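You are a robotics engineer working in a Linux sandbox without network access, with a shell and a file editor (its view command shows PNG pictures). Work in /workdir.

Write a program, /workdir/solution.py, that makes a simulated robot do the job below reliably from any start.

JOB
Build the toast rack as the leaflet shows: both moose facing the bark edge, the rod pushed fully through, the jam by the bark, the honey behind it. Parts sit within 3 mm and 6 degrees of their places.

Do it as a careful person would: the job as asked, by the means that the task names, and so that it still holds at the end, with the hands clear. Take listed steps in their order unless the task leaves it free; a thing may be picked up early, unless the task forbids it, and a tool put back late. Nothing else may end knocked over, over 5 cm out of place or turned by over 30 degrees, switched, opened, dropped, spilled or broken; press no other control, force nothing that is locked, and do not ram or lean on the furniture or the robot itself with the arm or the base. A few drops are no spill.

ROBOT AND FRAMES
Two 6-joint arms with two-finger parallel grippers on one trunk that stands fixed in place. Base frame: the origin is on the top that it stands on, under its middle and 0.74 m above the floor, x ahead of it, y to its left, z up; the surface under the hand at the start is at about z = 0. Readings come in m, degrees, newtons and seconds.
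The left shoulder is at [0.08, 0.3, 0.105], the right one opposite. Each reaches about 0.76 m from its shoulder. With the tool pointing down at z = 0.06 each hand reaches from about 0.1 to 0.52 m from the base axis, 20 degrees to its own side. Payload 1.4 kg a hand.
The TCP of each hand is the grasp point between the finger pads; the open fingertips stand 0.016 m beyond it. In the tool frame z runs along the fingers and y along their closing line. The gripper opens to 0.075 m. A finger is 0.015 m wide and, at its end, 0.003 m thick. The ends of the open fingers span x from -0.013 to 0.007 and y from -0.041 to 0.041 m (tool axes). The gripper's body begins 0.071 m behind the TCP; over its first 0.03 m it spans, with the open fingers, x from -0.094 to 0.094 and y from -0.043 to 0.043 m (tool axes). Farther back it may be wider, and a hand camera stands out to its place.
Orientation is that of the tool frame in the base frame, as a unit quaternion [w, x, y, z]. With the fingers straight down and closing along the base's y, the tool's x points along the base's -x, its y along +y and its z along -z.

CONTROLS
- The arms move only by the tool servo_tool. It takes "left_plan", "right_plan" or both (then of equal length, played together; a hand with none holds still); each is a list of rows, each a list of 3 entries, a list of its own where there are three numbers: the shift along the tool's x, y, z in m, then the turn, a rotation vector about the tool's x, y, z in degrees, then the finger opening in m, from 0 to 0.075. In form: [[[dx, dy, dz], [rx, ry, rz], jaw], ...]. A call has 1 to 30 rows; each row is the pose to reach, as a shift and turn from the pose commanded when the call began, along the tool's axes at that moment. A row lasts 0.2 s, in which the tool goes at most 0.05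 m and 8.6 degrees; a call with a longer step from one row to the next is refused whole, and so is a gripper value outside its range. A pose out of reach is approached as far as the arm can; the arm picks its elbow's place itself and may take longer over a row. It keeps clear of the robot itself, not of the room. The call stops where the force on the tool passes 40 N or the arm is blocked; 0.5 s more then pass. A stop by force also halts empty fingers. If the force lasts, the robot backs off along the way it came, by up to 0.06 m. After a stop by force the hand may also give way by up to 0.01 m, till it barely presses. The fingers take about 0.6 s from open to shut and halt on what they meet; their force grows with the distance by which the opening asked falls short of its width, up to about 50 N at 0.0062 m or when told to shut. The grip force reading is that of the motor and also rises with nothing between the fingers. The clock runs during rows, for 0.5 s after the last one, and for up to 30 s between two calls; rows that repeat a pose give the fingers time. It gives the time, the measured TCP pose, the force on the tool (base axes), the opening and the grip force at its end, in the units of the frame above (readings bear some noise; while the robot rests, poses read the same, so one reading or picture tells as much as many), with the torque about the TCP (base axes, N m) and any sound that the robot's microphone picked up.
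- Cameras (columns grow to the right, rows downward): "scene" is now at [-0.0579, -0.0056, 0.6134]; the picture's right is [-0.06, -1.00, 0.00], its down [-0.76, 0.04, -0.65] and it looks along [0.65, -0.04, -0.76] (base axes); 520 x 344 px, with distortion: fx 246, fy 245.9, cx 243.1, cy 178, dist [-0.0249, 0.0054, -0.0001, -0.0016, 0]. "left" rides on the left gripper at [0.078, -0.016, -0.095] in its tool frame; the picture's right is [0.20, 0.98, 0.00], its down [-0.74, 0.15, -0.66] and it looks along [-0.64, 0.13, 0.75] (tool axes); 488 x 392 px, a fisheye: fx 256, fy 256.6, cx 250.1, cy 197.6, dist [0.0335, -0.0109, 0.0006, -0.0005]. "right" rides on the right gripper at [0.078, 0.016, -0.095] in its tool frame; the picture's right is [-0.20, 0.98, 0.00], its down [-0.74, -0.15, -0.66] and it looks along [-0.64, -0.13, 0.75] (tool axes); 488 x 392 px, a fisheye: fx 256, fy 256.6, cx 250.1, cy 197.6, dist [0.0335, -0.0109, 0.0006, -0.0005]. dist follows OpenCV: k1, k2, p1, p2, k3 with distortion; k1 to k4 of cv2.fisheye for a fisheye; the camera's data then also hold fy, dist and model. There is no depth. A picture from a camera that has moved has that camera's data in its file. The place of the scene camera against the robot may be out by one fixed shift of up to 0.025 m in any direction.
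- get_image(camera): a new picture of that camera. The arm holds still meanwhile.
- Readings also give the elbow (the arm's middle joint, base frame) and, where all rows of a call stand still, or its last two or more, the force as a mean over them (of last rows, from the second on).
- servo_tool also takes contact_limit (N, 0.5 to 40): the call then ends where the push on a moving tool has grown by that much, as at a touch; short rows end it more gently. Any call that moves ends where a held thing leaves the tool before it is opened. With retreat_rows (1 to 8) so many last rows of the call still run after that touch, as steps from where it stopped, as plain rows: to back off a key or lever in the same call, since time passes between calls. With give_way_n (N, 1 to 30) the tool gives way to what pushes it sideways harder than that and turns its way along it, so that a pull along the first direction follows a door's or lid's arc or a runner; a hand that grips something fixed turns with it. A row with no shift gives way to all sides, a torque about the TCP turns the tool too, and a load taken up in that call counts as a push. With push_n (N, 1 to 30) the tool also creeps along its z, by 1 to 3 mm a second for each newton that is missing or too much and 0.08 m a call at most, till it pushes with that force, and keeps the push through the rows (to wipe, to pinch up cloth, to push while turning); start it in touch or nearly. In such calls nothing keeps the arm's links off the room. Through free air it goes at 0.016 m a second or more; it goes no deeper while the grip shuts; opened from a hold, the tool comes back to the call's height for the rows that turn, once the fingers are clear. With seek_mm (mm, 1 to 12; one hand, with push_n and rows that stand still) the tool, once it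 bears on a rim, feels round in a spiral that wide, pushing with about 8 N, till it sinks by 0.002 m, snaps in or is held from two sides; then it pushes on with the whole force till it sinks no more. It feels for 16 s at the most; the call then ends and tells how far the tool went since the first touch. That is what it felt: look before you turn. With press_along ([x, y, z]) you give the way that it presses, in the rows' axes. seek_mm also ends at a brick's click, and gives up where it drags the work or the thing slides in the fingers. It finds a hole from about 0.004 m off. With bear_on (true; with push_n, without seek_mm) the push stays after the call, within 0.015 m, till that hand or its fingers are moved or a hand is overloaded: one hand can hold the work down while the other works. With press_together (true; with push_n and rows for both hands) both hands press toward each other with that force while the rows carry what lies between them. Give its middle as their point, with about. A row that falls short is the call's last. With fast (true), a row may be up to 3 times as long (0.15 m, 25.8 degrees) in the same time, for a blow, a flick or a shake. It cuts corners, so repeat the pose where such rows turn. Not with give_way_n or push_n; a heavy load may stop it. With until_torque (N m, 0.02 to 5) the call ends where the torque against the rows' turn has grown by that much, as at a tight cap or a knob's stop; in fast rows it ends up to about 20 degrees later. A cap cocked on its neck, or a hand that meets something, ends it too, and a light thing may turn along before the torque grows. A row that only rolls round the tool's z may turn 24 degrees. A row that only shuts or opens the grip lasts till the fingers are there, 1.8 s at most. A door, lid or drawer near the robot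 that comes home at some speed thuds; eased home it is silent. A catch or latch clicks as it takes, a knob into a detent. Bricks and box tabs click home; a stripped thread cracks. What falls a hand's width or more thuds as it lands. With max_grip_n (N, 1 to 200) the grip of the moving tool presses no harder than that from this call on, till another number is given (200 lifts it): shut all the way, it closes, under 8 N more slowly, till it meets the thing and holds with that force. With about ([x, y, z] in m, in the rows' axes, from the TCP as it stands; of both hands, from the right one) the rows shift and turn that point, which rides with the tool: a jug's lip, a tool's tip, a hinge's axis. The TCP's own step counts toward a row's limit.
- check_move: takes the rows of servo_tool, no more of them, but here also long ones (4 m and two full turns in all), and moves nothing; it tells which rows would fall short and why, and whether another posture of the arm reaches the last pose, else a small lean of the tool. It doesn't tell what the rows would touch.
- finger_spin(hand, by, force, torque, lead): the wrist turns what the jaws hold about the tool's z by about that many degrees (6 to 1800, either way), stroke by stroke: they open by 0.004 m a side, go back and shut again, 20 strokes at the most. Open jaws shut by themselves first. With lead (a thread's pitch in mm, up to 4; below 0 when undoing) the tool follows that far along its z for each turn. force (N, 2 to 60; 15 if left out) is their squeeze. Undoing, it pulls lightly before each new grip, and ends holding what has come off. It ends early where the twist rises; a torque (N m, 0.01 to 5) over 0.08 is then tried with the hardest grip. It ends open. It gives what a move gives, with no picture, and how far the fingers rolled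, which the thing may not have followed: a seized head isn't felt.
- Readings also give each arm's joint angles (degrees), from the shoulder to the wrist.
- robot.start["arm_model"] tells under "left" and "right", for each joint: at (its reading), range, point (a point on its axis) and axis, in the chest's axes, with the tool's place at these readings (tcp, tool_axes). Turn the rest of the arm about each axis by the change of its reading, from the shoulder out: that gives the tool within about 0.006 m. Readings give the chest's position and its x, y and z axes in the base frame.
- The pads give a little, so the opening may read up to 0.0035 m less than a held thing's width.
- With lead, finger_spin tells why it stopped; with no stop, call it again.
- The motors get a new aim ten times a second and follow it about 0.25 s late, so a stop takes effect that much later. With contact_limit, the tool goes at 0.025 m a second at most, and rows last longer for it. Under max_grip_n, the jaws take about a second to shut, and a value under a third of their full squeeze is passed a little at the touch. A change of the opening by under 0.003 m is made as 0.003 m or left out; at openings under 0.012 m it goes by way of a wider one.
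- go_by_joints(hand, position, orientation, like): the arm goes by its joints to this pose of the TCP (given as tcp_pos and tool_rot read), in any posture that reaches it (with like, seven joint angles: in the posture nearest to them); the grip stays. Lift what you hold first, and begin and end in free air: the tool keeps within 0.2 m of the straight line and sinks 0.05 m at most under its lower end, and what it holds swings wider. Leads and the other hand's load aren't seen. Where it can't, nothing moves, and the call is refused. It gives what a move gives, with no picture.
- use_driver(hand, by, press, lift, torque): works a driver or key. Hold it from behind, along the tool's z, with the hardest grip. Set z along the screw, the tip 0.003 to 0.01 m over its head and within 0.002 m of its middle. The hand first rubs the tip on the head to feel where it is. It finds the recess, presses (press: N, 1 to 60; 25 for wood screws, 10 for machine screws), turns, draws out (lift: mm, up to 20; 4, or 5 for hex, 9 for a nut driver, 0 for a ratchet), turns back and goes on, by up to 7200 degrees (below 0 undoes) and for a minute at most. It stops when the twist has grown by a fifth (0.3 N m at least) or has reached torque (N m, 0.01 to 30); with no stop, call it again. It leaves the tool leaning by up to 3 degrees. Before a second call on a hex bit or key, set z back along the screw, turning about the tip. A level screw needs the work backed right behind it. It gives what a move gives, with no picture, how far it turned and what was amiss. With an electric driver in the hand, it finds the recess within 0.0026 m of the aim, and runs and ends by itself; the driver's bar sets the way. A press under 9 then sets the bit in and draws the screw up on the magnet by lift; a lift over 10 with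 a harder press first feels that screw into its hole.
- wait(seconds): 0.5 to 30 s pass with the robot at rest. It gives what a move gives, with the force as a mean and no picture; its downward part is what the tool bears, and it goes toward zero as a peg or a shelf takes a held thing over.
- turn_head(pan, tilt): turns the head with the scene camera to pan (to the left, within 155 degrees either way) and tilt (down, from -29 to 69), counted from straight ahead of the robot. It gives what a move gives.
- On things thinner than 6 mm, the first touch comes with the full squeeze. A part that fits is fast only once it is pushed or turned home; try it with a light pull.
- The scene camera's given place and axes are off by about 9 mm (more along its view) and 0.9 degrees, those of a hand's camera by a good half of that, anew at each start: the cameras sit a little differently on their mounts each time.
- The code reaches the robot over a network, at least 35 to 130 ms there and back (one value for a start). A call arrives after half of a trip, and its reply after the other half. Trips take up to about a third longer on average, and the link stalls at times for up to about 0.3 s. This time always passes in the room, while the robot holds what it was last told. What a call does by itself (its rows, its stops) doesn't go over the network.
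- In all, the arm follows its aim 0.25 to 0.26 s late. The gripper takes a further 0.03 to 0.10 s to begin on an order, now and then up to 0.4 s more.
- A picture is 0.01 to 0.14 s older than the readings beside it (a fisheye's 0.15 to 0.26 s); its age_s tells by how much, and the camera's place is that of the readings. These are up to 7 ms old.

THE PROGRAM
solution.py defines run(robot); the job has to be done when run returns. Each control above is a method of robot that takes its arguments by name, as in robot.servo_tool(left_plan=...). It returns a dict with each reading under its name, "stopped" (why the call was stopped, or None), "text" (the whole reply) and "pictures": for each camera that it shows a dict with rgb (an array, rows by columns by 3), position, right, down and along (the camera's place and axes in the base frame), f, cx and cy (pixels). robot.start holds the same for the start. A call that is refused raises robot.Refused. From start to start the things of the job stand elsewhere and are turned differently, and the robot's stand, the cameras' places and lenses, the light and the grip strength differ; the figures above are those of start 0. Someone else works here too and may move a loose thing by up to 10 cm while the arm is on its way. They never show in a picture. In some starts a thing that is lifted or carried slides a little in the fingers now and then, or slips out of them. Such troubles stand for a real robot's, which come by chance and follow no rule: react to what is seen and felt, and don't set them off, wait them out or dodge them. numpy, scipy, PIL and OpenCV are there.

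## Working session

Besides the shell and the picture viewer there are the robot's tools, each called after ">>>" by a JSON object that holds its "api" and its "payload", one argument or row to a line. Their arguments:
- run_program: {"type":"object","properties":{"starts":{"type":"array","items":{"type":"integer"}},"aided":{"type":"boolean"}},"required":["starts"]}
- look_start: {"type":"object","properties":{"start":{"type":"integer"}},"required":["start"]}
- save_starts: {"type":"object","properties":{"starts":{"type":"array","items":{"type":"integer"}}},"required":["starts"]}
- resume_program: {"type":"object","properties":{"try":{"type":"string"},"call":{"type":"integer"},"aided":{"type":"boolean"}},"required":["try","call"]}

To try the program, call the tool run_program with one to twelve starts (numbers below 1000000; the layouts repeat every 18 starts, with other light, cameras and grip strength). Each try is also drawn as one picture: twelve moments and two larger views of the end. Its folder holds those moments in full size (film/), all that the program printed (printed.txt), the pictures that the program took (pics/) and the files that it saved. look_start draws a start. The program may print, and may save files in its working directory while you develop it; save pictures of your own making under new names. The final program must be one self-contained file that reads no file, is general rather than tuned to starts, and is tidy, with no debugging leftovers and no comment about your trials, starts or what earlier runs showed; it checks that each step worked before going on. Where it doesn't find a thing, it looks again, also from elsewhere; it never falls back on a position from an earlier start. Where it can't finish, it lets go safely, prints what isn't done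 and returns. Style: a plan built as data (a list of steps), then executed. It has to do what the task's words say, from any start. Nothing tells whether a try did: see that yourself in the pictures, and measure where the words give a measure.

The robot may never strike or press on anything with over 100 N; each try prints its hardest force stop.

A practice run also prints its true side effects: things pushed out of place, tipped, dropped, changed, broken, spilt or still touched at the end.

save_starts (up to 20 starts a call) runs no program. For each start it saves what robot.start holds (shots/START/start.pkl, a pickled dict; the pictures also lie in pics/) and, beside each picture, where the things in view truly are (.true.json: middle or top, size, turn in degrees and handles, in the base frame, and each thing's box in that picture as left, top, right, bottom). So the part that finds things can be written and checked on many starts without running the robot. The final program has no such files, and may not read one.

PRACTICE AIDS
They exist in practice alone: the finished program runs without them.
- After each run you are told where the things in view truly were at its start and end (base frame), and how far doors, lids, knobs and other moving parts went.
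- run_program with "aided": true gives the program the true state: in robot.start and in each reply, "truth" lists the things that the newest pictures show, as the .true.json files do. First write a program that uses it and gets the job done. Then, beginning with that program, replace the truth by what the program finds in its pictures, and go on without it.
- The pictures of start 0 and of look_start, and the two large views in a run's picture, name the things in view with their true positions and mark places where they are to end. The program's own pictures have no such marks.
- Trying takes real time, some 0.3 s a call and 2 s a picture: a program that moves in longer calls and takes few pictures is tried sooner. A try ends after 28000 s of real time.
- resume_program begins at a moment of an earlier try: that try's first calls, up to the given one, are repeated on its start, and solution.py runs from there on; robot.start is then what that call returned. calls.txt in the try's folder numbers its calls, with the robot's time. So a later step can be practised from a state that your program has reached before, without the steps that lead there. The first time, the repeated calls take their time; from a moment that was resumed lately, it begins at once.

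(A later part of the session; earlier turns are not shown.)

```bash
cd /workdir && cat src/c_see.py src/d_belief.py src/e_find.py
```

```text
# ---------------------------------------------------------------- pictures

def camera_pose(data):
    axes = Rotation.from_matrix(np.array([data["right"], data["down"], data["along"]]).T)
    return frame(axes.as_matrix(), np.array(data["position"]) * 1000)


def sample(image, pixels):
    """Bilinear values of an image at any array of pixels."""
    flat = pixels.reshape(-1, 2).astype(np.float32)
    grid = np.concatenate([flat, np.zeros((-len(flat) % 512, 2), np.float32)]).reshape(-1, 512, 2)
    values = cv2.remap(image, grid, None, cv2.INTER_LINEAR, borderMode=cv2.BORDER_REPLICATE)
    return values.reshape((-1,) + image.shape[2:])[:len(flat)].reshape(pixels.shape[:-1] + image.shape[2:])


class Picture:
    """One picture of a hand's fisheye camera, with the joint angles and openings of both hands at its time."""

    def __init__(self, data, hand, joints, gaps):
        self.hand, self.joints, self.gaps = hand, dict(joints), dict(gaps)
        self.focal, self.centre = np.array([data["f"], data["fy"]]), np.array([data["cx"], data["cy"]])
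        self.bending = np.r_[data["dist"][::-1], 1]
        self.rgb = cv2.GaussianBlur(data["rgb"].astype(np.float32), (0, 0), 0.6)
        self.logs = np.log(self.rgb + 6)
        rows, columns = np.indices(self.rgb.shape[:2])
        self.lens = (np.hypot(columns - self.centre[0], rows - self.centre[1]) < self.focal[0] * 1.03).astype(np.uint8)
        self.lens[:4] = self.lens[-4:] = self.lens[:, :4] = self.lens[:, -4:] = 0
        self.clear = self.lens

    def project(self, points):
        radius = np.hypot(points[..., 0], points[..., 1]) + 1e-9
        angle = np.arctan2(radius, points[..., 2])
        scale = angle * np.polyval(self.bending, np.minimum(angle, 1.4) ** 2) / radius
        return points[..., :2] * scale[..., None] * self.focal + self.centre

    def rays(self, pixels):
        plane = (pixels - self.centre) / self.focal
        radius = norm(plane, axis=-1, keepdims=True)
        angle = radius
        for _ in range(4):
            angle = radius / np.polyval(self.bending, angle ** 2)
        return np.concatenate([unit(plane) * np.sin(angle), np.cos(angle)], -1)

    def mask_hands(self, tools):
        """Marks what the hands hide; tools holds their poses in the camera's frame."""
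        hidden = np.zeros_like(self.lens)
        for hand, tool in tools.items():
            for corners in hand_parts(self.gaps[hand])[:-2 if hand == self.hand else None]:
                points = apply(tool, corners)
                if points[:, 2].max() > 5:
                    flat = (points[:, :2] / np.maximum(points[:, 2:], 5)).astype(np.float32)
                    rim = along(points[cv2.convexHull(flat, returnPoints=False)[:, 0]], 3.0)[0]
                    cv2.fillPoly(hidden, [np.round(self.project(rim)).astype(np.int32)], 1)
        self.clear = self.lens * (1 - cv2.dilate(hidden, np.ones((7, 7), np.uint8)))

    @staticmethod
    def within(mask, pixels):
        u, v = np.moveaxis(np.round(pixels).astype(int), -1, 0)
        return mask[np.clip(v, 0, mask.shape[0] - 1), np.clip(u, 0, mask.shape[1] - 1)] > 0

    def tone(self, tones, pixels, blur=0.0):
        """How strong tones are at the pixels; the last axis but one runs with tones."""
        logs = cv2.GaussianBlur(self.logs, (0, 0), blur) if blur else self.logs
        return np.einsum("...nc,nc->...n", sample(logs, pixels), TONES[tones])

    def trace(self, outline, pose):
        """Pixels of an outline and its outward normals there; pose is the thing's in the camera's frame."""
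        pixels, ahead, beside = (self.project(apply(pose, outline.points + step))
                                 for step in (0, outline.directions * 0.1, outline.outward * 0.1))
        normals = unit(ahead - pixels)[:, ::-1] * (-1, 1)
        return pixels, normals * np.sign(((beside - pixels) * normals).sum(1))[:, None]

    def outline(self, shape, pose):
        """The evenly spaced part of a shape's outline that neither the hand nor the shape itself hides."""
        eye = inv(pose)[:3, 3]
        outline = shape.outline(eye)
        pixels, normals = self.trace(outline, pose)
        keep = self.within(self.lens if isinstance(shape, Fingers) else self.clear, pixels)
        if keep.any() and not shape.convex:
            cover = np.zeros(np.multiply(self.lens.shape, 2), np.uint8)
            corners = np.round(self.project(apply(pose, shape.corners)) * 16).astype(np.int32)
            for number in np.flatnonzero(shape.front(eye)):
                cv2.fillPoly(cover, [corners[shape.faces[number]]], 1, shift=3)
            for depth, covered in ((-1.2, True), (1.2, False), (2.5, False)):
                keep &= self.within(cover, (pixels + normals * depth) * 2) == covered
        cells = np.c_[np.round(pixels / 3), np.round(normals)][keep]
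        return subset(outline, np.flatnonzero(keep)[np.unique(cells, axis=0, return_index=True)[1]])

    def edges(self, pixels, normals, tones, reach):
        """For each pixel: how far out along its normal the edge lies, less the bleed of its bright side, and whether there is one."""
        steps = np.arange(-reach - 2, reach + 2.1, 0.5)
        lines = pixels + normals * steps[:, None, None] + normals[:, ::-1] * (-1, 1) * np.array([-1, 0, 1])[:, None, None, None]
        colour, tone = sample(self.rgb, lines).mean(0), self.tone(tones, lines).mean(0)
        slope = norm(colour[5:-1] - colour[1:-5], axis=-1)
        before, here, after = slope[:-2], slope[1:-1], slope[2:]
        drop, steps = tone[1:-7] - tone[7:-1], steps[4:-4]
        merit = (here >= before) * (here > after) * (drop > 0.25) * np.sqrt(here) * np.minimum(drop, 1)
        best = np.argmax(merit * np.exp(-(steps[:, None] / reach) ** 2), 0), np.arange(len(pixels))
        refined = 0.25 * (before - after)[best] / np.minimum((before - 2 * here + after)[best], -1e-6)
        inner, outer = ((side[best].mean(-1) + 1) ** 2.2 for side in (colour[1:-7], colour[7:-1]))
        bleed = 0.45 * (outer - inner) / (outer + inner)
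        return steps[best[0]] + np.clip(refined, -0.25, 0.25) + bleed, merit[best] > 0

    def sensitivity(self, outline, pose, normals):
        """Pixels that each outline point moves along its normal for a twist of the thing."""
        steps = spread(0.01, 0.005)
        moved = self.project(apply(pose @ from_twist(np.diag(steps)), outline.points))
        return (((moved - self.project(apply(pose, outline.points))) * normals).sum(-1) / steps[:, None]).T


Fit = namedtuple("Fit", "twist information count share")


def fit_outline(picture, shape, pose, cov, visible, guess=None):
    """Fits a shape whose pose in the camera's frame is known within cov, a covariance of its twist."""
    rng = np.random.default_rng(0)
    twist, scatter, prior = np.zeros(6), cov * 2, inv(cov)
    if guess is not None:
        twist, scatter = to_twist(inv(pose) @ guess), inv(prior / 2 + np.diag(spread(4, 3) ** -2))
    for _ in range(7):
        now = pose @ from_twist(twist)
        outline = visible(picture.outline(shape, now), twist)
        if len(outline.points) < 12:
            return Fit(twist, None, 0, 0.0)
        pixels, normals = picture.trace(outline, now)
        slopes = picture.sensitivity(outline, now, normals)
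        doubt = np.sqrt(np.einsum("ni,ij,nj->n", slopes, scatter, slopes).mean())
        if doubt < 1.2:
            break
        few = rng.permutation(len(pixels))[:120]
        trials = twist + rng.normal(size=(900, 6)) @ np.linalg.cholesky(scatter).T
        moved = picture.project(apply(pose @ from_twist(trials), outline.points[few]))
        width = np.clip(doubt * 0.35, 1.5, 5)
        inner, outer = picture.tone(outline.tones[few], np.array([moved - normals[few] * width, moved + normals[few] * width]), width * 0.4)
        scores = np.clip(inner - outer, -0.5, 1).mean(1) - 0.004 * np.einsum("ni,ij,nj->n", trials, prior, trials)
        best = np.argsort(-scores)[:25]
        twist = trials[best[:6]].mean(0)
        scatter = np.cov(trials[best].T) + scatter * 0.05
    for reach in (3.5, 2.5, 2.0, 2.0):
        now = pose @ from_twist(twist)
        pixels, normals = picture.trace(outline, now)
        slopes = picture.sensitivity(outline, now, normals)
        offsets, found = picture.edges(pixels, normals, outline.tones, reach)
        step = np.zeros(6)
        for _ in range(4):
            misses = offsets - slopes @ step
            weights = found / (1 + (misses / (reach * 0.25)) ** 2) / (0.35 ** 2 * (1 + found.sum() / 25))
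            information = slopes.T @ (slopes * weights[:, None])
            step = np.linalg.solve(information + prior, slopes.T @ (weights * offsets) - prior @ twist)
        twist = twist + step
    good = found & (np.abs(misses) < 0.9)
    return Fit(twist, information, int(good.sum()), good.mean())


# ---------------------------------------------------------------- what is believed

class Thing:
    """A frame that rides on a parent, with the rows of its twist in the filter."""

    def __init__(self, parent, local, shape, rows):
        self.parent, self.local, self.shape, self.rows = parent, local, shape, rows


class Belief:
    """Kalman filter over the places of all things and the errors of both arms."""

    ERROR = np.array([[1.5, 1.5, 1.5, 2.0, 2.0, 2.5], [0.3, 0.3, 0.3, 0.5, 0.5, 0.5], [0.01, 0.6, 0.6, 0.6, 0.6, 0.01],
                      [0.15, 0.15, 0.15, 0.2, 0.2, 0.3]])

    def __init__(self, arms):
        self.arms, self.things, self.cov = arms, {}, np.zeros((0, 0))
        self.errors = {hand: np.zeros_like(self.ERROR) for hand in arms}
        self.rows = {hand: self.grow(self.ERROR.ravel()) for hand in arms}
        self.joints = {}

    def copy(self):
        twin = copy(self)
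        twin.cov, twin.joints = self.cov.copy(), dict(self.joints)
        twin.errors = {hand: errors.copy() for hand, errors in self.errors.items()}
        twin.things = {name: copy(thing) for name, thing in self.things.items()}
        return twin

    def adopt(self, twin):
        vars(self).update(vars(twin))

    def grow(self, sigma):
        size = len(self.cov)
        self.cov = np.pad(self.cov, (0, len(sigma)))
        self.cov[size:, size:] = np.diag(sigma ** 2)
        return slice(size, len(self.cov))

    def put(self, name, parent, local, sigma, shape=None, about=np.eye(4)):
        """Enters a thing, or forgets where it was and enters it anew."""
        if name not in self.things:
            self.things[name] = Thing(parent, local, shape, self.grow(sigma))
        thing = self.things[name]
        thing.parent, thing.local = parent, local
        self.cov[thing.rows], self.cov[:, thing.rows] = 0, 0
        self.loosen(name, sigma, about)

    def forget(self, name):
        for child in self.children(name):
            self.forget(child)
        self.things.pop(name, None)

    def loosen(self, name, sigma, about=np.eye(4)):
        """Adds doubt about a thing, given in the axes of a pose in its frame."""
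        rows, root = self.things[name].rows, adjoint(about) * sigma
        self.cov[rows, rows] += root @ root.T

    def note_joints(self, hand, joints):
        """Takes new joint readings; the play that was seen in the joints fades as they move."""
        travel = np.abs(joints - self.joints.get(hand, joints))
        kept = np.exp(-travel.mean() / 30 - travel / 40 - 0.08 * np.minimum(travel / 0.3, 1))
        rows = np.arange(len(self.cov))[self.rows[hand]][-6:]
        self.errors[hand][-1] *= kept
        self.cov[rows] *= kept[:, None]
        self.cov[:, rows] *= kept
        self.cov[rows, rows] += (1 - kept ** 2) * self.ERROR[-1] ** 2
        self.joints[hand] = joints

    def joint_error(self, hand, joints):
        return (self.arms[hand].error_terms(joints) * self.errors[hand][:-1]).sum(-2) + self.errors[hand][-1]

    def true_joints(self, hand):
        return self.joints[hand] + self.joint_error(hand, self.joints[hand])

    def locate(self, name):
        """The pose of a frame, and its twist in base axes for each row of the filter."""
        if name is None:
            return np.eye(4), np.zeros((6, len(self.cov)))
        if name in self.arms:
            arm, joints = self.arms[name], self.true_joints(name)
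            terms = np.r_[arm.error_terms(self.joints[name]), np.ones((1, 6))]
            slopes = np.zeros((6, len(self.cov)))
            slopes[:, self.rows[name]] = (arm.jacobian(joints)[:, None] * terms).reshape(6, -1)
            return arm.pose(joints), slopes
        thing = self.things[name]
        pose, slopes = self.locate(thing.parent)
        pose = pose @ thing.local
        slopes[:, thing.rows] += adjoint(pose)
        return pose, slopes

    def pose(self, name):
        if name in self.things:
            return self.pose(self.things[name].parent) @ self.things[name].local
        return self.arms[name].pose(self.true_joints(name)) if name else np.eye(4)

    def middle(self, name):
        return apply(self.pose(name), [self.things[name].shape.middle])[0]

    def children(self, name):
        return [child for child, thing in self.things.items() if thing.parent == name]

    def relative(self, name, other):
        """The pose of a frame in another, and its twist in its own axes for each row of the filter."""
        (pose, slopes), (base, base_slopes) = self.locate(name), self.locate(other)
        return inv(base) @ pose, adjoint(inv(pose)) @ (slopes - base_slopes)

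    def correct(self, slopes, cov, twist, information):
        """Takes in a fit: the twist found under the prior cov, and the information that it adds."""
        gain = self.cov @ slopes.T
        change = gain @ np.linalg.solve(cov, twist)
        self.cov = self.cov - gain @ np.linalg.solve(np.eye(6) + information @ cov, information) @ gain.T
        self.cov = (self.cov + self.cov.T) / 2
        for hand, rows in self.rows.items():
            self.errors[hand] += change[rows].reshape(self.ERROR.shape)
        for thing in self.things.values():
            thing.local = thing.local @ from_twist(change[thing.rows])

    def solids(self, but=()):
        """Names, shapes and inverse poses of the things that take up room."""
        return [(name, thing.shape, inv(self.pose(name))) for name, thing in self.things.items()
                if isinstance(thing.shape, Solid) and name not in but]

    def camera(self, picture):
        """Goes back to the moment of a picture and gives the pose of its camera."""
        for hand, joints in picture.joints.items():
            self.note_joints(hand, joints)
        camera = self.pose(picture.hand + " camera")
        picture.mask_hands({hand: inv(camera) @ self.pose(hand) for hand in self.arms})
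        return camera

    def sight(self, eye, rays, tones, but=()):
        """For each ray: how far it goes before it meets a thing, and whether any thing on it has one of the tones."""
        depths, alike = np.full(len(rays), 2000.0), np.zeros(len(rays), bool)
        for _, shape, back in self.solids(but):
            start, ways = apply(back, [eye])[0], rays @ back[:3, :3].T
            nearest = ways @ (shape.middle - start)
            near = np.flatnonzero(norm(start + ways * nearest[:, None] - shape.middle, axis=1) < shape.radius + 3)
            steps = nearest[near, None] + np.arange(-shape.radius, shape.radius, 4.0)
            hits = (steps > 0) & (shape.distance(start + ways[near, None] * steps[..., None]) < (0 if PALE in shape.tones else 2))
            depths[near] = np.minimum(depths[near], np.where(hits, steps, 2000).min(1))
            alike[near] |= hits.any(1) & bool(shape.tones & tones - {PALE})
        return depths, alike

    def unhidden(self, name, eye):
        """A filter for a thing's outline: drops what lies behind other things or before things of its own tone."""
        def visible(outline, twist):
            ways = apply(self.pose(name) @ from_twist(twist), outline.points) - eye
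            depths, alike = self.sight(eye, unit(ways), self.things[name].shape.tones, but=[name])
            return subset(outline, (depths > norm(ways, axis=1) + 1) & ~alike)
        return visible

    def observe(self, picture, name, least=0.5, guess=None):
        """Fits a thing, or the hand's own fingers, and gives the share of the outline found, or 0 if it is not believed."""
        camera = self.camera(picture)
        pose, slopes = self.relative(name, picture.hand + " camera")
        cov = slopes @ self.cov @ slopes.T + np.diag(spread(0.1, 0.05) ** 2)
        if name in self.arms:
            fit = fit_outline(picture, Fingers(picture.gaps[name]), pose, cov, lambda outline, _: outline)
        else:
            fit = fit_outline(picture, self.things[name].shape, pose, cov, self.unhidden(name, camera[:3, 3]),
                              None if guess is None else inv(camera) @ guess)
        if fit.count < 15 or fit.share < least or fit.twist @ np.linalg.solve(cov, fit.twist) > 50:
            return 0.0
        self.correct(slopes, cov, fit.twist, fit.information)
        return fit.share


# ---------------------------------------------------------------- searching

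GRID = 3.0


def sweep(belief, pictures, parts, attitudes, centre, extent):
    """Tries a group of shapes in each attitude all over a patch of the table; gives the best pose of each, best first."""
    margin = max(norm(apply(local, shape.corners), axis=1).max() for shape, local in parts) + 2 * GRID
    rim, half = int(margin / GRID), (np.broadcast_to(extent, 2) / GRID).astype(int)
    xs, ys = (centre[k] + GRID * np.arange(-half[k] - rim, half[k] + rim + 1) for k in (0, 1))
    floor = np.stack(np.meshgrid(xs, ys, [0.0], indexing="ij"), -1)[:, :, 0]
    scores = np.zeros((len(attitudes), *(2 * half + 1)), np.float32)
    rng = np.random.default_rng(0)
    for picture in pictures:
        camera = belief.camera(picture)
        back, eye = inv(camera), camera[:3, 3] - (*centre[:2], 0)
        ground, layers = apply(back, floor).astype(np.float32), {}
        logs = np.where(picture.clear[..., None], cv2.GaussianBlur(picture.logs, (0, 0), 0.8), np.nan)
        maps = [logs @ mix for mix in TONES]

        def window(tone, cell):
            if (tone, cell[2]) not in layers:
                layers[tone, cell[2]] = sample(maps[tone], picture.project(ground + np.float32(back[:3, 2] * cell[2] * GRID)))
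            return layers[tone, cell[2]][rim + cell[0]:, rim + cell[1]:][:scores.shape[1], :scores.shape[2]]

        for score, attitude in zip(scores, attitudes):
            for shape, local in parts:
                pose = attitude @ local
                outline = shape.outline(apply(inv(pose), [eye])[0])
                outline = subset(outline, rng.permutation(len(outline.points))[:max(35, 120 // len(parts))])
                inner, outer = (np.round(apply(pose, outline.points + outline.outward * depth) / GRID).astype(int)
                                for depth in (-GRID, GRID))
                for tone, a, b in zip(outline.tones, inner, outer):
                    score += np.fmin(np.fmax(window(tone, a) - window(tone, b), 0), 1) / len(inner) / len(parts)
    found = []
    for score, attitude in zip(scores, attitudes):
        i, j = np.unravel_index(score.argmax(), score.shape)
        found.append((score[i, j], shift(xs[rim + i], ys[rim + j]) @ attitude))
    return sorted(found, key=lambda entry: -entry[0])


def likeness(belief, picture, shape):
    """At half size: how like a shape's colour the picture is where no known thing explains that, and how far known things are."""
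    camera = belief.camera(picture)
    logs, clear = picture.logs[::2, ::2], picture.clear[::2, ::2] > 0
    rays = picture.rays(np.stack(np.indices(clear.shape)[::-1], -1) * 2.0) @ camera[:3, :3].T
    depths, alike = (column.reshape(clear.shape) for column in belief.sight(camera[:3, 3], rays.reshape(-1, 3), {shape.colour}))
    ground = camera[:3, 3] - rays * camera[2, 3] / np.minimum(rays[..., 2:], -1e-3)
    table = clear & (depths > 1000) & (np.abs(ground[..., 0] - 310) < 220) & (np.abs(ground[..., 1] - camera[1, 3]) < 450)
    tones = (logs - np.median(logs[table if table.sum() > 300 else clear], 0)) @ TONES.T
    like = tones[..., shape.colour] - (1.2 if isinstance(shape, Jar) else 0.75)
    if shape.colour != GREEN:
        like = np.minimum(like, 0.6 - tones[..., GREEN])
    return np.clip(like / 0.4, -1, 1).astype(np.float32) * (clear & ~alike), depths.astype(np.float32)


def coloured_spots(belief, pictures, shape):
    """Places on the table where a shape's colour shows, the largest first."""
    spots = []
    for picture in pictures:
        like, camera = likeness(belief, picture, shape)[0], belief.camera(picture)
        _, _, stats, middles = cv2.connectedComponentsWithStats((cv2.blur(like, (2, 2)) > 0.2).astype(np.uint8))
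        for area, middle in zip(stats[1:, cv2.CC_STAT_AREA] * 4, middles[1:] * 2):
            ray = camera[:3, :3] @ picture.rays(middle)
            length = (25 - camera[2, 3]) / min(ray[2], -0.01)
            if 0 < length < 650:
                spots.append((area * (length / picture.focal[0]) ** 2, camera[:3, 3] + ray * length))
    places = []
    for area, place in sorted(spots, key=lambda spot: -spot[0]):
        if area > 40 and 80 < place[0] < 560 and all(norm(place - other) > 35 for other in places):
            places.append(place)
    return places


def jar_guesses(belief, pictures, shape, near):
    """Likely places of a jar that stands, leans or lies near a point, each with its doubt and a bonus."""
    standing = [shift(z=24.5 + z) @ turn("x", flip) for z in (0, 10, BLOCK_HEIGHT - WELL_DEPTH, BLOCK_HEIGHT) for flip in (0, 180)]
    leaning = [shift(z=z) @ turn("z", yaw) @ turn("x", 18) for yaw in range(0, 360, 30) for z in (30, 50)]
    lying = [shift(z=21.5 + z) @ turn("z", yaw) @ turn("x", 90) for yaw in range(0, 360, 15) for z in (0, 10, 30)]
    for attitudes, degrees, bonus in ((standing, (1, 1), 0.04), (leaning, (5, 5), 0), (lying, (1.5, 6), 0)):
        for _, guess in sweep(belief, pictures, [(shape, np.eye(4))], attitudes, near, 45)[:2]:
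            yield Place(None, guess), spread(2.5, (*degrees, 0.1)), bonus


def cover_search(belief, pictures, shape, near):
    """Poses of a panel or the rod near a point that cover its colour best and cut through nothing, with their scores."""
    rng, flat = np.random.default_rng(0), isinstance(shape, Prism)
    core = np.mgrid[-39:40:6, :1, -11:120:6].reshape(3, -1).T if flat else np.outer(np.arange(3, ROD_LENGTH, 4), (0, 0, 1))
    core = core[shape.distance(core) < -1]
    centre = core.mean(0)
    cells = np.moveaxis(np.mgrid[-200:200:4, -200:200:4, -20:160:4], 0, -1) + near * (1, 1, 0)
    room = np.min([cells[..., 2], *(other.distance(apply(back, cells)) for _, other, back in belief.solids())], 0)
    scenes = [(picture, belief.camera(picture), *likeness(belief, picture, shape)) for picture in pictures]

    def score(poses, blur):
        points = apply(poses, core - centre)
        index = np.clip(np.round((points - cells[0, 0, 0]) / 4).astype(int), 0, np.subtract(room.shape, 1))
        total = np.clip((room[tuple(np.moveaxis(index, -1, 0))] + 1) / 6, -1, 0).mean(1)
        for picture, camera, like, depths in scenes:
            ways = apply(inv(camera), points).astype(np.float32)
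            pixels = picture.project(ways) / 2
            gain = sample(cv2.GaussianBlur(np.maximum(like, 0.4 * like), (0, 0), blur), pixels) * (sample(depths, pixels) > norm(ways, axis=-1) - 4)
            facing = np.abs((unit(poses[:, :3, 3] - camera[:3, 3]) * poses[:, :3, 1 if flat else 2]).sum(1))
            total += gain.mean(1) * (0.85 * facing + 0.15 if flat else np.sqrt(1 - facing ** 2)) / len(scenes)
        return total

    poses = frame(Rotation.random(6000, rng).as_matrix(), near * (1, 1, 0) + rng.uniform((-50, -50, 0), (50, 50, 80), (6000, 3)))
    scores = score(poses, 5.0)
    for step, count in zip(np.geomspace(1, 0.06, 28), np.linspace(60, 15, 28).astype(int)):
        twists = rng.normal(size=(count, 30, 6)) * spread(12, 22) * step * (np.arange(30) > 0)[:, None]
        trials = poses[np.argsort(-scores)[:count], None] @ from_twist(twists.reshape(-1, 6)).reshape(count, 30, 4, 4)
        scores = score(trials.reshape(-1, 4, 4), max(4 * step, 0.6)).reshape(count, -1)
        poses, scores = trials[np.arange(count), scores.argmax(1)], scores.max(1)
    found = []
    for k in np.argsort(-scores):
        points = apply(poses[k], core - centre)
        if all(norm(points[:, None] - other, axis=-1).min(1).max() > 8 for _, _, other in found):
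            found.append((scores[k], poses[k] @ shift(*-centre), points))
    return [entry[:2] for entry in found[:4]]


def flat_guesses(belief, pictures, shape, near):
    """Likely places of a panel or the rod near a point, loose or in a hole, each with its doubt and a bonus."""
    found = cover_search(belief, pictures, shape, near)
    if shape is ROD:
        found += [(score, pose @ shift(z=ROD_LENGTH) @ turn("x", 180)) for score, pose in found]
        holes = [rod_at(depth) for depth in range(20, 175, 8)]
    else:
        holes = [Place(parent, hole @ turn("z", flip)) for flip in (0, 180)
                 for parent, row in (("block", SLOTS), *((board, SEATS) for board in PACKING)) for hole in row]
    for score, pose in found:
        yield Place(None, pose), spread(2.5, (3, 3, 0.1 if shape is ROD else 3)), (score - found[0][0]) / 2
    for hole in holes:
        middle = apply(belief.pose(hole.parent) @ hole.local, [shape.middle])
        if norm(middle - apply(found[0][1], [shape.middle])) < (40 if shape is ROD else 15):
            yield hole, spread((0.7, 0.7, 4 if shape is ROD else 1), (1, 1, 0.5)), 0.04
```

```bash
cd /workdir && cat src/f_move.py
```

```text
# ---------------------------------------------------------------- moving

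def hand_balls(hand, gap):
    """Centres and radii of balls that stand for a hand; the fingers are points on their surface."""
    elbow, knee, tip, pad, heel, far = FINGER
    lines = [[FINGER_ROOT[1], elbow, knee, tip, (-9, 2.6, 15), (-26, 7.4, -12), (-50, 24.5, -53), FINGER_ROOT[3]],
             [FINGER_ROOT[0], (7, 1, -12), pad, heel, far, FINGER_ROOT[2]],
             [(-1, 2.6, 15), (-4, 7.4, -12), (-12, 24.5, -53)], [(-15, 7.4, -12), (-31, 24.5, -53)]]
    finger = np.concatenate([along(line, 7.0, closed=False)[0] for line in lines] + [[tip, pad, heel]]) + (0, gap / 2, 0)
    balls = [(*point * (1, side, 1), 0) for point in finger for side in (1, -1)]
    balls += [(x, y, -85, 19) for x in (-7, -31, -55, -79) for y in (-36, -12, 12, 36)]
    balls += [(-44, 0, z, 32) for z in (-120, -145, -170)]
    side = 1 if hand == "right" else -1
    balls += [(96, 19 * side, -116, 25)] + [(x, 0.15 * (x + 44) * side, -127, 9) for x in (0, 20, 40, 60)]
    return np.array(balls)


def arm_balls(arm, joints):
    """Balls for the forearm and wrist, and balls for the upper arm and its foot."""
    links = arm.links(joints)
    foot, shoulder, elbow, wrist, knuckle = (link[..., :3, 3] for link in links[:5])

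    def chain(a, b, count, radius):
        centres = np.moveaxis(np.linspace(a, b, count), 0, -2)
        return np.concatenate([centres, np.full(centres.shape[:-1] + (1,), radius)], -1)
    return (np.concatenate([chain(elbow, wrist, 8, 38), chain(wrist, knuckle, 3, 42)], -2),
            np.concatenate([chain(foot, shoulder, 4, 48), chain(shoulder, elbow, 8, 38)], -2))


def other_hand(hand):
    return HANDS[1 - HANDS.index(hand)]


def coarse(balls):
    """All true balls, but only some of the points."""
    radii = balls[..., 3].reshape(-1, balls.shape[-2])[0]
    return balls[..., (radii > 0) | (np.arange(len(radii)) % 9 == 0), :]


def gap_between(balls, others):
    lengths = norm(balls[..., :, None, :3] - others[..., None, :, :3], axis=-1)
    return (lengths - balls[..., :, None, 3] - others[..., None, :, 3]).min((-1, -2))


class Motion:
    """Moves the hands to true poses, around what is believed to stand on the table."""

    HEAD_POST = np.array([(-20 - z / 15, 0, z, 45) for z in range(0, 600, 40)])

    def __init__(self, robot):
        self.robot = robot
        self.arms = {hand: Arm(robot.start, hand) for hand in HANDS}
        self.belief = Belief(self.arms)
        self.asked = {hand: OPEN for hand in HANDS}
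        self.held = {hand: None for hand in HANDS}
        self.parked = {hand: False for hand in HANDS}
        self.gap, self.mount, self.last_seen, self.stroke = {}, {}, {}, []
        self.missing, self.fence = {"block", *PACKING, *JARS}, np.inf
        self.rng = np.random.default_rng(0)
        self.read(robot.start)
        for hand in HANDS:
            self.mount[hand] = inv(self.arms[hand].pose(self.belief.joints[hand])) @ camera_pose(robot.start["pictures"][hand])
            self.belief.put(hand + " camera", hand, self.mount[hand], spread((3.5, 3.5, 6), 0.4))

    @property
    def floor(self):
        """The height that the hands stay above while the places of some things are not known."""
        return max((90.0 if name in PARTS else 170.0 for name in self.missing), default=0.0)

    def lose(self, name):
        self.missing.add(name)
        self.last_seen[name] = self.belief.middle(name)
        self.belief.forget(name)

    def read(self, reply):
        self.reply, self.joints, self.moved = reply, {}, True
        for hand in HANDS:
            pose = frame(Rotation.from_quat(np.roll(reply[hand + "_tool_rot"], -1)).as_matrix(),
                         np.array(reply[hand + "_tcp_pos"]) * 1000)
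            self.joints[hand], self.gap[hand] = self.arms[hand].joints(pose), reply[hand + "_finger_gap"] * 1000
        self.present()
        for hand, name in self.held.items():
            if name and self.gap[hand] < 2.5:
                self.held[hand] = None
                if self.belief.things[name].parent == hand:
                    self.lose(name)
                raise Trouble(f"the {name} slipped out of the {hand} hand")

    def present(self):
        """Brings the belief back to the newest readings."""
        for hand in HANDS:
            self.belief.note_joints(hand, self.joints[hand])

    def picture(self, hand):
        data = self.robot.get_image(camera=hand)["pictures"][hand]
        self.joints[hand] = self.arms[hand].joints(camera_pose(data) @ inv(self.mount[hand]))
        self.present()
        return Picture(data, hand, self.joints, self.gap)

    def leeway(self, hand, joints):
        """Degrees that the motors have left at true joint angles."""
        return self.arms[hand].leeway(joints - self.belief.joint_error(hand, joints))

    def clearance(self, hand, joints, gap=None, but=(), stances=None, floor=0.0):
        """Least distance of arm, hand and load from all else at each of the joint angles; stances are the other arm's."""
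        arm, held, other = self.arms[hand], self.held[hand], other_hand(hand)
        local = hand_balls(hand, self.gap[hand] if gap is None else gap)
        if held and held not in but:
            load = self.belief.things[held]
            local = np.r_[local, np.insert(apply(load.local, load.shape.cloud), 3, 0, 1)]
        centres = apply(arm.pose(joints), local[:, :3])
        tool = np.concatenate([centres, np.broadcast_to(local[:, 3:], centres.shape[:-1] + (1,))], -1)
        fore, upper = arm_balls(arm, joints)
        balls = np.concatenate([tool, fore], -2)
        room = np.minimum(balls[..., 2] - floor, (self.fence + balls[..., 2] * 0.6 - balls[..., 0]) * 0.85) - balls[..., 3]
        for _, shape, back in self.belief.solids(but=[held, *but]):
            points = apply(back, balls[..., :3])
            near = (np.abs(points - shape.middle) - np.ptp(shape.corners, axis=0) / 2).max(-1) < balls[..., 3] + 30
            room[near] = np.minimum(room[near], shape.distance(points[near]) - balls[near, 3])
        fixed, theirs = self.HEAD_POST, coarse(hand_balls(other, self.gap[other]))
        for stance in [self.belief.true_joints(other), *self.stroke] if stances is None else stances:
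            placed = np.c_[apply(self.arms[other].pose(stance), theirs[:, :3]), theirs[:, 3]]
            fixed = np.concatenate([placed, *arm_balls(self.arms[other], stance), fixed])
        return np.minimum.reduce([room.min(-1), gap_between(coarse(balls), fixed) - 10, gap_between(coarse(tool), upper) + 5,
                                  np.full(len(room), 30.0)])

    def travelled(self, hand, joints):
        """Millimetres that the hand sweeps from each of the joint angles to the next."""
        return norm(np.diff(apply(self.arms[hand].pose(joints), [(0, 0, 60), (100, 0, -120), (-90, 0, -90)]), axis=0), axis=-1).max(-1)

    def route(self, hand, goal):
        """Joint angles from here to the goal that keep clear of everything, or None."""
        arm, ends = self.arms[hand], np.array([self.belief.true_joints(hand), goal])
        places, rooms = arm.pose(ends)[:, :3, 3], {floor: self.clearance(hand, ends, floor=floor) for floor in (0.0, self.floor)}

        def clear(joints):
            away = norm(arm.pose(joints)[:, None, :3, 3] - places, axis=-1)
            return np.all([self.clearance(hand, joints, floor=floor) >= np.minimum((room + 0.25 * away).min(1), 16) - 1.5
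                           for floor, room in rooms.items()], 0)

        def leg(a, b):
            return np.linspace(a, b, int(self.travelled(hand, np.linspace(a, b, 5)).sum() / 9) + 2)

        if clear(leg(*ends)).all():
            return leg(*ends)
        for width in (1.0, 1.5, 2.0):
            nodes = [ends[0] + (ends[1] - ends[0]) * self.rng.random((150, 1))
                     + width * self.rng.normal((0, -10, -3, -12, 0, 0), (8, 9, 10, 14, 12, 15), (150, 6))]
            for pose in arm.pose(ends):
                sideways = self.rng.normal(0, 45, (50, 3)) + (0, 0, 45)
                sideways -= np.outer(sideways @ pose[:3, 1], pose[:3, 1])
                nodes.append(arm.joints(frame(origin=sideways) @ pose @ turn("y", self.rng.normal(0, 10 * width, 50))))
            nodes = np.concatenate(nodes)
            nodes = nodes[self.leeway(hand, nodes) > 2]
            nodes = np.r_[ends, nodes[clear(nodes)]]
            costs = norm((nodes[:, None] - nodes) * (1.5, 1.5, 1.2, 0.8, 0.6, 0.4), axis=-1) ** 1.3 + 25
            legs = {}
            while len(legs) < 120:
                _, before = dijkstra(costs, indices=1, return_predecessors=True)
                order = [0]
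                while order[-1] > 1 or len(order) == 1:
                    order.append(before[order[-1]])
                if order[-1] < 0:
                    break
                for pair in zip(order, order[1:]):
                    if pair not in legs:
                        legs[pair] = leg(*nodes[list(pair)])
                        if not clear(legs[pair]).all():
                            costs[pair] = costs[pair[::-1]] = np.inf
                            break
                else:
                    return np.concatenate([ends[:1]] + [legs[pair][1:] for pair in zip(order, order[1:])])
        return None

    def follow(self, hand, joints, **options):
        """Plays true joint angles, one to a row; tells whether all of them were played."""
        arm, self.parked[hand] = self.arms[hand], False
        read = joints - self.belief.joint_error(hand, joints - self.belief.joint_error(hand, joints))
        poses, last = arm.pose(read), arm.pose(self.joints[hand])
        for first in range(0, len(poses), 30):
            twists = to_twist(inv(last) @ poses[first:first + 30])
            rows = [[list(twist[:3] / 1000), list(np.degrees(twist[3:])), self.asked[hand] / 1000] for twist in twists]
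            self.read(self.robot.servo_tool(**{hand + "_plan": rows}, **options))
            last = poses[first:first + 30][-1]
            if self.reply["stopped"] or any("out of reach" in key for key in self.reply):
                return False
        return True

    def paced(self, hand, joints, speeds):
        """Spreads rows along a path for the given speeds in millimetres a second, easing in and out."""
        lengths = self.travelled(hand, joints)
        turns = np.degrees(norm(to_twist(inv(self.arms[hand].pose(joints[:-1])) @ self.arms[hand].pose(joints[1:]))[:, 3:], axis=1))
        clock = np.r_[0, np.cumsum(np.maximum(lengths / (0.2 * speeds), turns / 7) + 1e-6)]
        count = int(clock[-1]) + 1
        ticks = np.r_[0.4, np.arange(1, count), count - 0.3, count] * clock[-1] / count
        return np.stack([np.interp(ticks, clock, column) for column in joints.T], -1)

    def slide(self, hand, *goals, speed=60.0, **options):
        """Goes straight from pose to pose."""
        arm, poses = self.arms[hand], [self.belief.pose(hand)]
        for goal in goals:
            start, twist = poses[-1], to_twist(inv(poses[-1]) @ goal)
            poses += list(start @ from_twist(np.linspace(0, 1, int(norm(twist / spread(8, 4))) + 2)[1:, None] * twist))
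        joints = arm.joints(np.array(poses))
        if np.isnan(joints).any():
            raise NoWay(f"the {hand} arm cannot reach that far")
        return self.follow(hand, self.paced(hand, joints, speed), **options)

    def travel(self, hand, goal, gap=None):
        """Goes to a pose by a clear route, slowly where things are near; the fingers narrow before it or widen after it."""
        target = self.arms[hand].joints(goal)
        if gap is not None and gap < self.asked[hand]:
            self.set_gap(hand, gap)
        for _ in range(3):
            joints = self.route(hand, target) if self.leeway(hand, target) > 0 else None
            if joints is None:
                break
            speeds = np.clip(self.clearance(hand, joints[1:]) * 7, 50, 150 if self.held[hand] else 210)
            if self.follow(hand, self.paced(hand, joints, speeds)):
                if gap is not None and gap > self.asked[hand]:
                    self.set_gap(hand, gap)
                return
            if self.reply["stopped"]:
                raise Trouble(f"the {hand} hand met something on its way")
        raise NoWay(f"the {hand} hand found no clear way")

    def seek(self, hand, way, width):
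        """Presses along a direction and feels round until what is held sinks in."""
        still = [[[0, 0, 0], [0, 0, 0], self.asked[hand] / 1000]] * 2
        press_along = list(way @ self.belief.pose(hand)[:3, :3])
        self.read(self.robot.servo_tool(**{hand + "_plan": still}, push_n=6, seek_mm=width, press_along=press_along))

    def set_gap(self, hand, gap, **options):
        self.asked[hand] = gap
        self.read(self.robot.servo_tool(**{hand + "_plan": [[[0, 0, 0], [0, 0, 0], gap / 1000]] * 2}, **options))
```

```bash
cd /workdir && cat src/g_look.py
```

```text
# ---------------------------------------------------------------- looking

def yaw_of(pose):
    return np.degrees(np.arctan2(pose[1, 0], pose[0, 0]))


class Looker(Motion):
    """Chooses viewpoints and takes pictures."""

    def __init__(self, robot):
        super().__init__(robot)
        self.album = deque(maxlen=20)

    def rest(self):
        """Lets the arms settle after a move."""
        if self.moved:
            self.read(self.robot.wait(seconds=0.5))
            self.moved = False

    def snap(self, hand, *names, least=0.5):
        """Takes a picture from where the hand is; gives those of the named things that fit in it."""
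        self.rest()
        if not self.missing:
            self.album.clear()
        self.album.append(self.picture(hand))
        return [name for name in names if self.belief.observe(self.album[-1], name, least)]

    def landmarks(self):
        return [name for name, thing in self.belief.things.items()
                if thing.shape in (BLOCK, *LINE_UP) and thing.parent not in HANDS and name not in self.missing]

    def look(self, hand, *names):
        """Refreshes the places of the named things and of all that stands near; gives those of the named that were seen."""
        eye = self.belief.pose(hand + " camera")[:3, 3]
        near = [name for name in self.landmarks() if name not in names and norm(self.belief.pose(name)[:3, 3] - eye) < 300]
        seen = self.snap(hand, *names)
        for name in near:
            self.belief.observe(self.album[-1], name, 0.75)
        return seen

    def view(self, hand, target, distance=(170, 380), slant=(10, 55), heading=(-180, 180), unlike=()):
        """Takes the camera to where it sees a point in the free part of its picture, unlike the given pictures."""
        arm, count = self.arms[hand], 5000
        self.make_way(hand)
        mount = self.belief.things[hand + " camera"].local
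        draw = lambda limits: self.rng.uniform(*limits, count)
        headings, lengths = draw(heading), draw(distance)
        sights = shift(*target) @ turn("z", headings) @ turn("y", -draw(slant)) @ turn("z", draw((-40, 40))) @ DOWN
        cameras = sights @ shift(z=-lengths) @ turn("z", 90) @ turn("x", -draw((12, 28))) @ turn("y", draw((-15, 15)))
        tools = cameras @ inv(mount)
        joints = arm.joints(tools)
        usable = (arm.leeway(joints) > 7) & (np.minimum(tools[:, 2, 3], cameras[:, 2, 3] - 20) > self.floor + 37)
        costs = lengths / 100 + norm(joints - self.belief.true_joints(hand), axis=1) / 150
        for picture in unlike:
            if picture.hand == hand:
                apart = norm(cameras[:, :3, 3] - (arm.pose(picture.joints[hand]) @ mount)[:3, 3], axis=1)
                costs += 3 * np.exp(-apart / 70) + 3 * np.exp(-norm(joints - picture.joints[hand], axis=1) / 35)
        order = np.array([k for k in np.argsort(costs) if usable[k]], int)
        groups = (order[k:k + 40] for k in range(0, len(order), 40))
        roomy = (k for group in groups for k in group[self.clearance(hand, joints[group], floor=self.floor) > 20][:2])
        for k in islice(roomy, 4):
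            with suppress(NoWay):
                self.travel(hand, arm.pose(joints[k]))
                return True
        return False

    def views(self, hand, target, count, pictures=None, **limits):
        """Goes to one new view of a place after another; what is taken at each is added to the pictures."""
        pictures = [] if pictures is None else pictures
        for _ in range(count):
            if self.view(hand, target, unlike=pictures, **limits):
                yield
                pictures.append(self.album[-1])

    def close_views(self, target, count, **limits):
        """Pictures of a place from several sides, each tied to the block and the panels that it shows."""
        hand, pictures = self.free_hand(target), []
        for _ in self.views(hand, target, count, pictures, **limits):
            self.snap(hand, *self.landmarks(), least=0.75)
        return pictures

    def free_hand(self, point):
        return min(HANDS, key=lambda hand: (bool(self.held[hand]), norm(self.arms[hand].base - point)))

    def rise(self, hand):
        """Lifts a hand straight up above all that may stand on the table."""
        pose = self.belief.pose(hand)
        swing = turn("z", -self.joints[hand][0])
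        for lean in (20, 25, 30, 35, 40):
            goal = frame((swing @ turn("y", -lean) @ inv(swing) @ pose)[:3, :3], (*pose[:2, 3], 215))
            if self.leeway(hand, self.arms[hand].joints(goal)) > 6:
                break
        self.slide(hand, goal, speed=150)

    def stand_by(self, hand):
        """Takes a hand to its own side, high above the parts."""
        side = 1 if hand == "left" else -1
        self.travel(hand, shift(*self.arms[hand].base) @ turn("z", 18 * side) @ shift(230, 0, 235) @ turn("y", -25) @ DOWN)
        self.parked[hand] = True

    def make_way(self, hand):
        """Takes the other hand out of the way unless it holds something."""
        other = other_hand(hand)
        if not self.parked[other] and not self.held[other]:
            self.stand_by(other)


# ---------------------------------------------------------------- finding

class Finder(Looker):
    """Finds the things of the job, at first and again whenever one is not where it was."""

    def __init__(self, robot):
        super().__init__(robot)
        self.calibrated, self.surveyed = set(), set()

    def pose_at(self, place):
        return self.belief.pose(place.parent) @ place.local

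    def offset(self, name, place):
        """The twist from a place to a thing."""
        return to_twist(inv(self.pose_at(place)) @ self.belief.pose(name))

    def prepare(self):
        """Learns how the cameras sit, and the errors of each arm from its views of the block."""
        for hand in HANDS:
            if hand not in self.calibrated:
                self.rise(hand)
        for hand in HANDS:
            if hand not in self.calibrated:
                self.calibrate_camera(hand)
                self.calibrated.add(hand)
        for hand in HANDS:
            if hand not in self.surveyed:
                self.find_block(hand, moved=False)
                self.surveyed.add(hand)
                self.missing.discard("block")

    def find_parts(self):
        for name in ("block", *PACKING, *PARTS):
            if name in PARTS and np.isinf(self.fence):
                self.find_leaflet()
            if name in self.missing:
                self.locate(name)

    def locate(self, name):
        """Makes sure of a thing and tells whether it was where believed; if not, finds it and what it stood on anew."""
        self.missing.add(name)
        there = name in self.belief.things and self.confirm(name)
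        if not there:
            parent = name in self.belief.things and self.belief.things[name].parent
            if not parent or self.locate(parent) or not self.confirm(name):
                if name == "block":
                    self.find_block(self.free_hand(self.belief.middle(name)), moved=True)
                elif name in PACKING:
                    self.find_board(name)
                else:
                    self.find_loose(name)
        self.missing.discard(name)
        return there

    def confirm(self, name):
        """Tells whether a thing, or for a board anything on it, shows where it is believed to be."""
        target = self.belief.middle(name)
        hand, names = self.free_hand(target), [name, *self.belief.children(name) * (name in PACKING)]
        return any(self.snap(hand, *names, least=0.65) for _ in self.views(hand, target, 3))

    def calibrate_camera(self, hand):
        """Learns how the camera sits on the hand from the fingers, seen against the wall."""
        fits = 0
        for lean, gap in ((55, OPEN), (55, 30), (40, OPEN), (65, 50), (25, OPEN)):
            self.asked[hand] = gap
            self.travel(hand, shift(*self.arms[hand].base) @ shift(300, 0, 290) @ turn("y", -lean - 15) @ DOWN)
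            fits += len(self.snap(hand, hand, least=0.7))
            if fits == 2:
                return
        raise Trouble(f"the {hand} camera does not see its fingers")

    def find_block(self, hand, moved):
        """Finds the block with one hand and fits it in several views; unless it has moved, any shift is the arm's error."""
        belief, side, pictures = self.belief, 1 if hand == "left" else -1, []
        for attempt, y in enumerate((100, 0, 200, -120, 50, 150)):
            known = "block" in belief.things
            centre = belief.pose("block")[:3, 3] if known else np.array([310, y * side, BLOCK_HEIGHT])
            if not self.view(hand, centre, distance=(260, 400), unlike=pictures):
                continue
            self.snap(hand)
            pictures.append(self.album[-1])
            anew = moved or not known or attempt > 1
            yaws = np.arange(-45, 46, 3) if attempt < 4 else np.arange(-180, 180, 3)
            if known and not anew:
                yaws = yaw_of(belief.pose("block")) + np.arange(-12, 13, 3)
            attitudes = [shift(z=BLOCK_HEIGHT + rise) @ turn("z", yaw) for yaw in yaws for rise in (-18, -9, 0, 9, 18)]
            for _, guess in sweep(belief, pictures[-1:], [(BLOCK, np.eye(4))], attitudes, centre, (130, 210) if anew else 75)[:5]:
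                trial = belief.copy()
                if anew:
                    trial.put("block", None, shift(z=BLOCK_HEIGHT - guess[2, 3]) @ guess, spread((60, 60, 0.3), (0.1, 0.1, 20)), BLOCK)
                if trial.observe(pictures[-1], "block", 0.7, guess):
                    belief.adopt(trial)
                    for _ in self.views(hand, belief.pose("block")[:3, 3], 4, pictures, distance=(200, 400), slant=(5, 55)):
                        self.snap(hand, "block", least=0.65)
                    return
        raise Trouble(f"the {hand} camera did not find the block")

    def find_board(self, name):
        """Finds a parts board by what stands on it; the moose board usually lies to the left of the block."""
        belief, side, packing = self.belief, 1 if name == "moose board" else -1, PACKING[name]
        if name in belief.things:
            packing = {part: (PARTS[part], belief.things[part].local) for part in belief.children(name)}
        parts = list(packing.values()) or [(BOARD, np.eye(4))]
        for offset in (280, 330, 220, -280):
            centre = belief.pose("block")[:3, 3] + (30, offset * side, 10)
            hand, pictures = self.free_hand(centre), []
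            for _ in self.views(hand, centre, 3, pictures, distance=(250, 360), slant=(35, 62), heading=(-45, 45)):
                self.snap(hand, "block", least=0.65)
            attitudes = [turn("z", yaw) for yaw in np.arange(-30, 31, 2.5)]
            for _, guess in sweep(belief, pictures, parts, attitudes, centre - (40, 0, 0), (110, 120))[:2]:
                trial = belief.copy()
                trial.put(name, None, guess, spread((5, 5, 0.3), (0.1, 0.1, 2.5)), BOARD)
                for part, (shape, local) in packing.items():
                    trial.put(part, name, local, spread(2, 1) if shape is ROD else spread((0.4, 0.4, 0.3), (0.7, 0.2, 0.6)), shape)
                seen = {part for picture in pictures for part in packing or [name] if trial.observe(picture, part)}
                if len(seen) >= max(len(packing) - 1, 1):
                    belief.adopt(trial)
                    self.present()
                    self.missing |= packing.keys() - seen
                    return
        raise Trouble(f"the {name} was not found")

    def find_leaflet(self):
        """Finds the leaflet in the pictures at hand; if it is not in them, the hands stay short of the boards' far edge."""
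        belief, pictures = self.belief, list(self.album)[-12::2]
        self.fence = belief.pose("moose board")[0, 3] + 150
        attitudes = [turn("z", yaw) for yaw in np.arange(-10, 11, 2.5)]
        for _, guess in sweep(belief, pictures, [(LEAFLET, np.eye(4))], attitudes, belief.pose("block")[:3, 3] + (190, -25, 0), 90)[:2]:
            trial = belief.copy()
            trial.put("leaflet", None, guess, spread((6, 6, 0.5), (0.1, 0.3, 2.5)), LEAFLET)
            if sum(trial.observe(picture, "leaflet", 0.4) > 0 for picture in pictures) > 1:
                belief.put("leaflet", None, trial.pose("leaflet"), spread(2, 0.5), LEAFLET)
                self.fence = belief.pose("leaflet")[0, 3] + 60
                break
        self.present()

    def find_loose(self, name):
        """Looks for a part by its colour: in the pictures at hand, where it was last seen, and all over the table."""
        if name in self.belief.things:
            self.lose(name)
        near = [self.last_seen[name] * (1, 1, 0)] * 2 if name in self.last_seen else [None]
        tried = []
        for place in near + [(x, y, 0) for y in (350, 150, 550, -50, -250, -450) for x in (230, 430)]:
            pictures = self.album if place is None else self.close_views(place, 2, distance=(250, 420))
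            for spot in coloured_spots(self.belief, pictures, PARTS[name])[:4]:
                if all(norm(spot - other) > 30 for other in tried):
                    tried.append(spot)
                    if self.fit_loose(name, self.close_views(spot, 3), spot):
                        return
        raise Trouble(f"the {name} was not found")

    def fit_loose(self, name, pictures, near):
        """Fits a part near a place, whichever way it lies."""
        shape, best = PARTS[name], (0.5, None)
        for place, sigma, bonus in (jar_guesses if name in JARS else flat_guesses)(self.belief, pictures, shape, near):
            trial = self.belief.copy()
            trial.put(name, *place, sigma, shape)
            shares = sorted(trial.observe(picture, name, 0.4) for picture in pictures)[-3:]
            if len(shares) > 1 and shares[-2]:
                best = max(best, (np.mean(shares) + bonus, trial), key=lambda entry: entry[0])
        if best[1]:
            self.belief.adopt(best[1])
        self.present()
        return bool(best[1])
```

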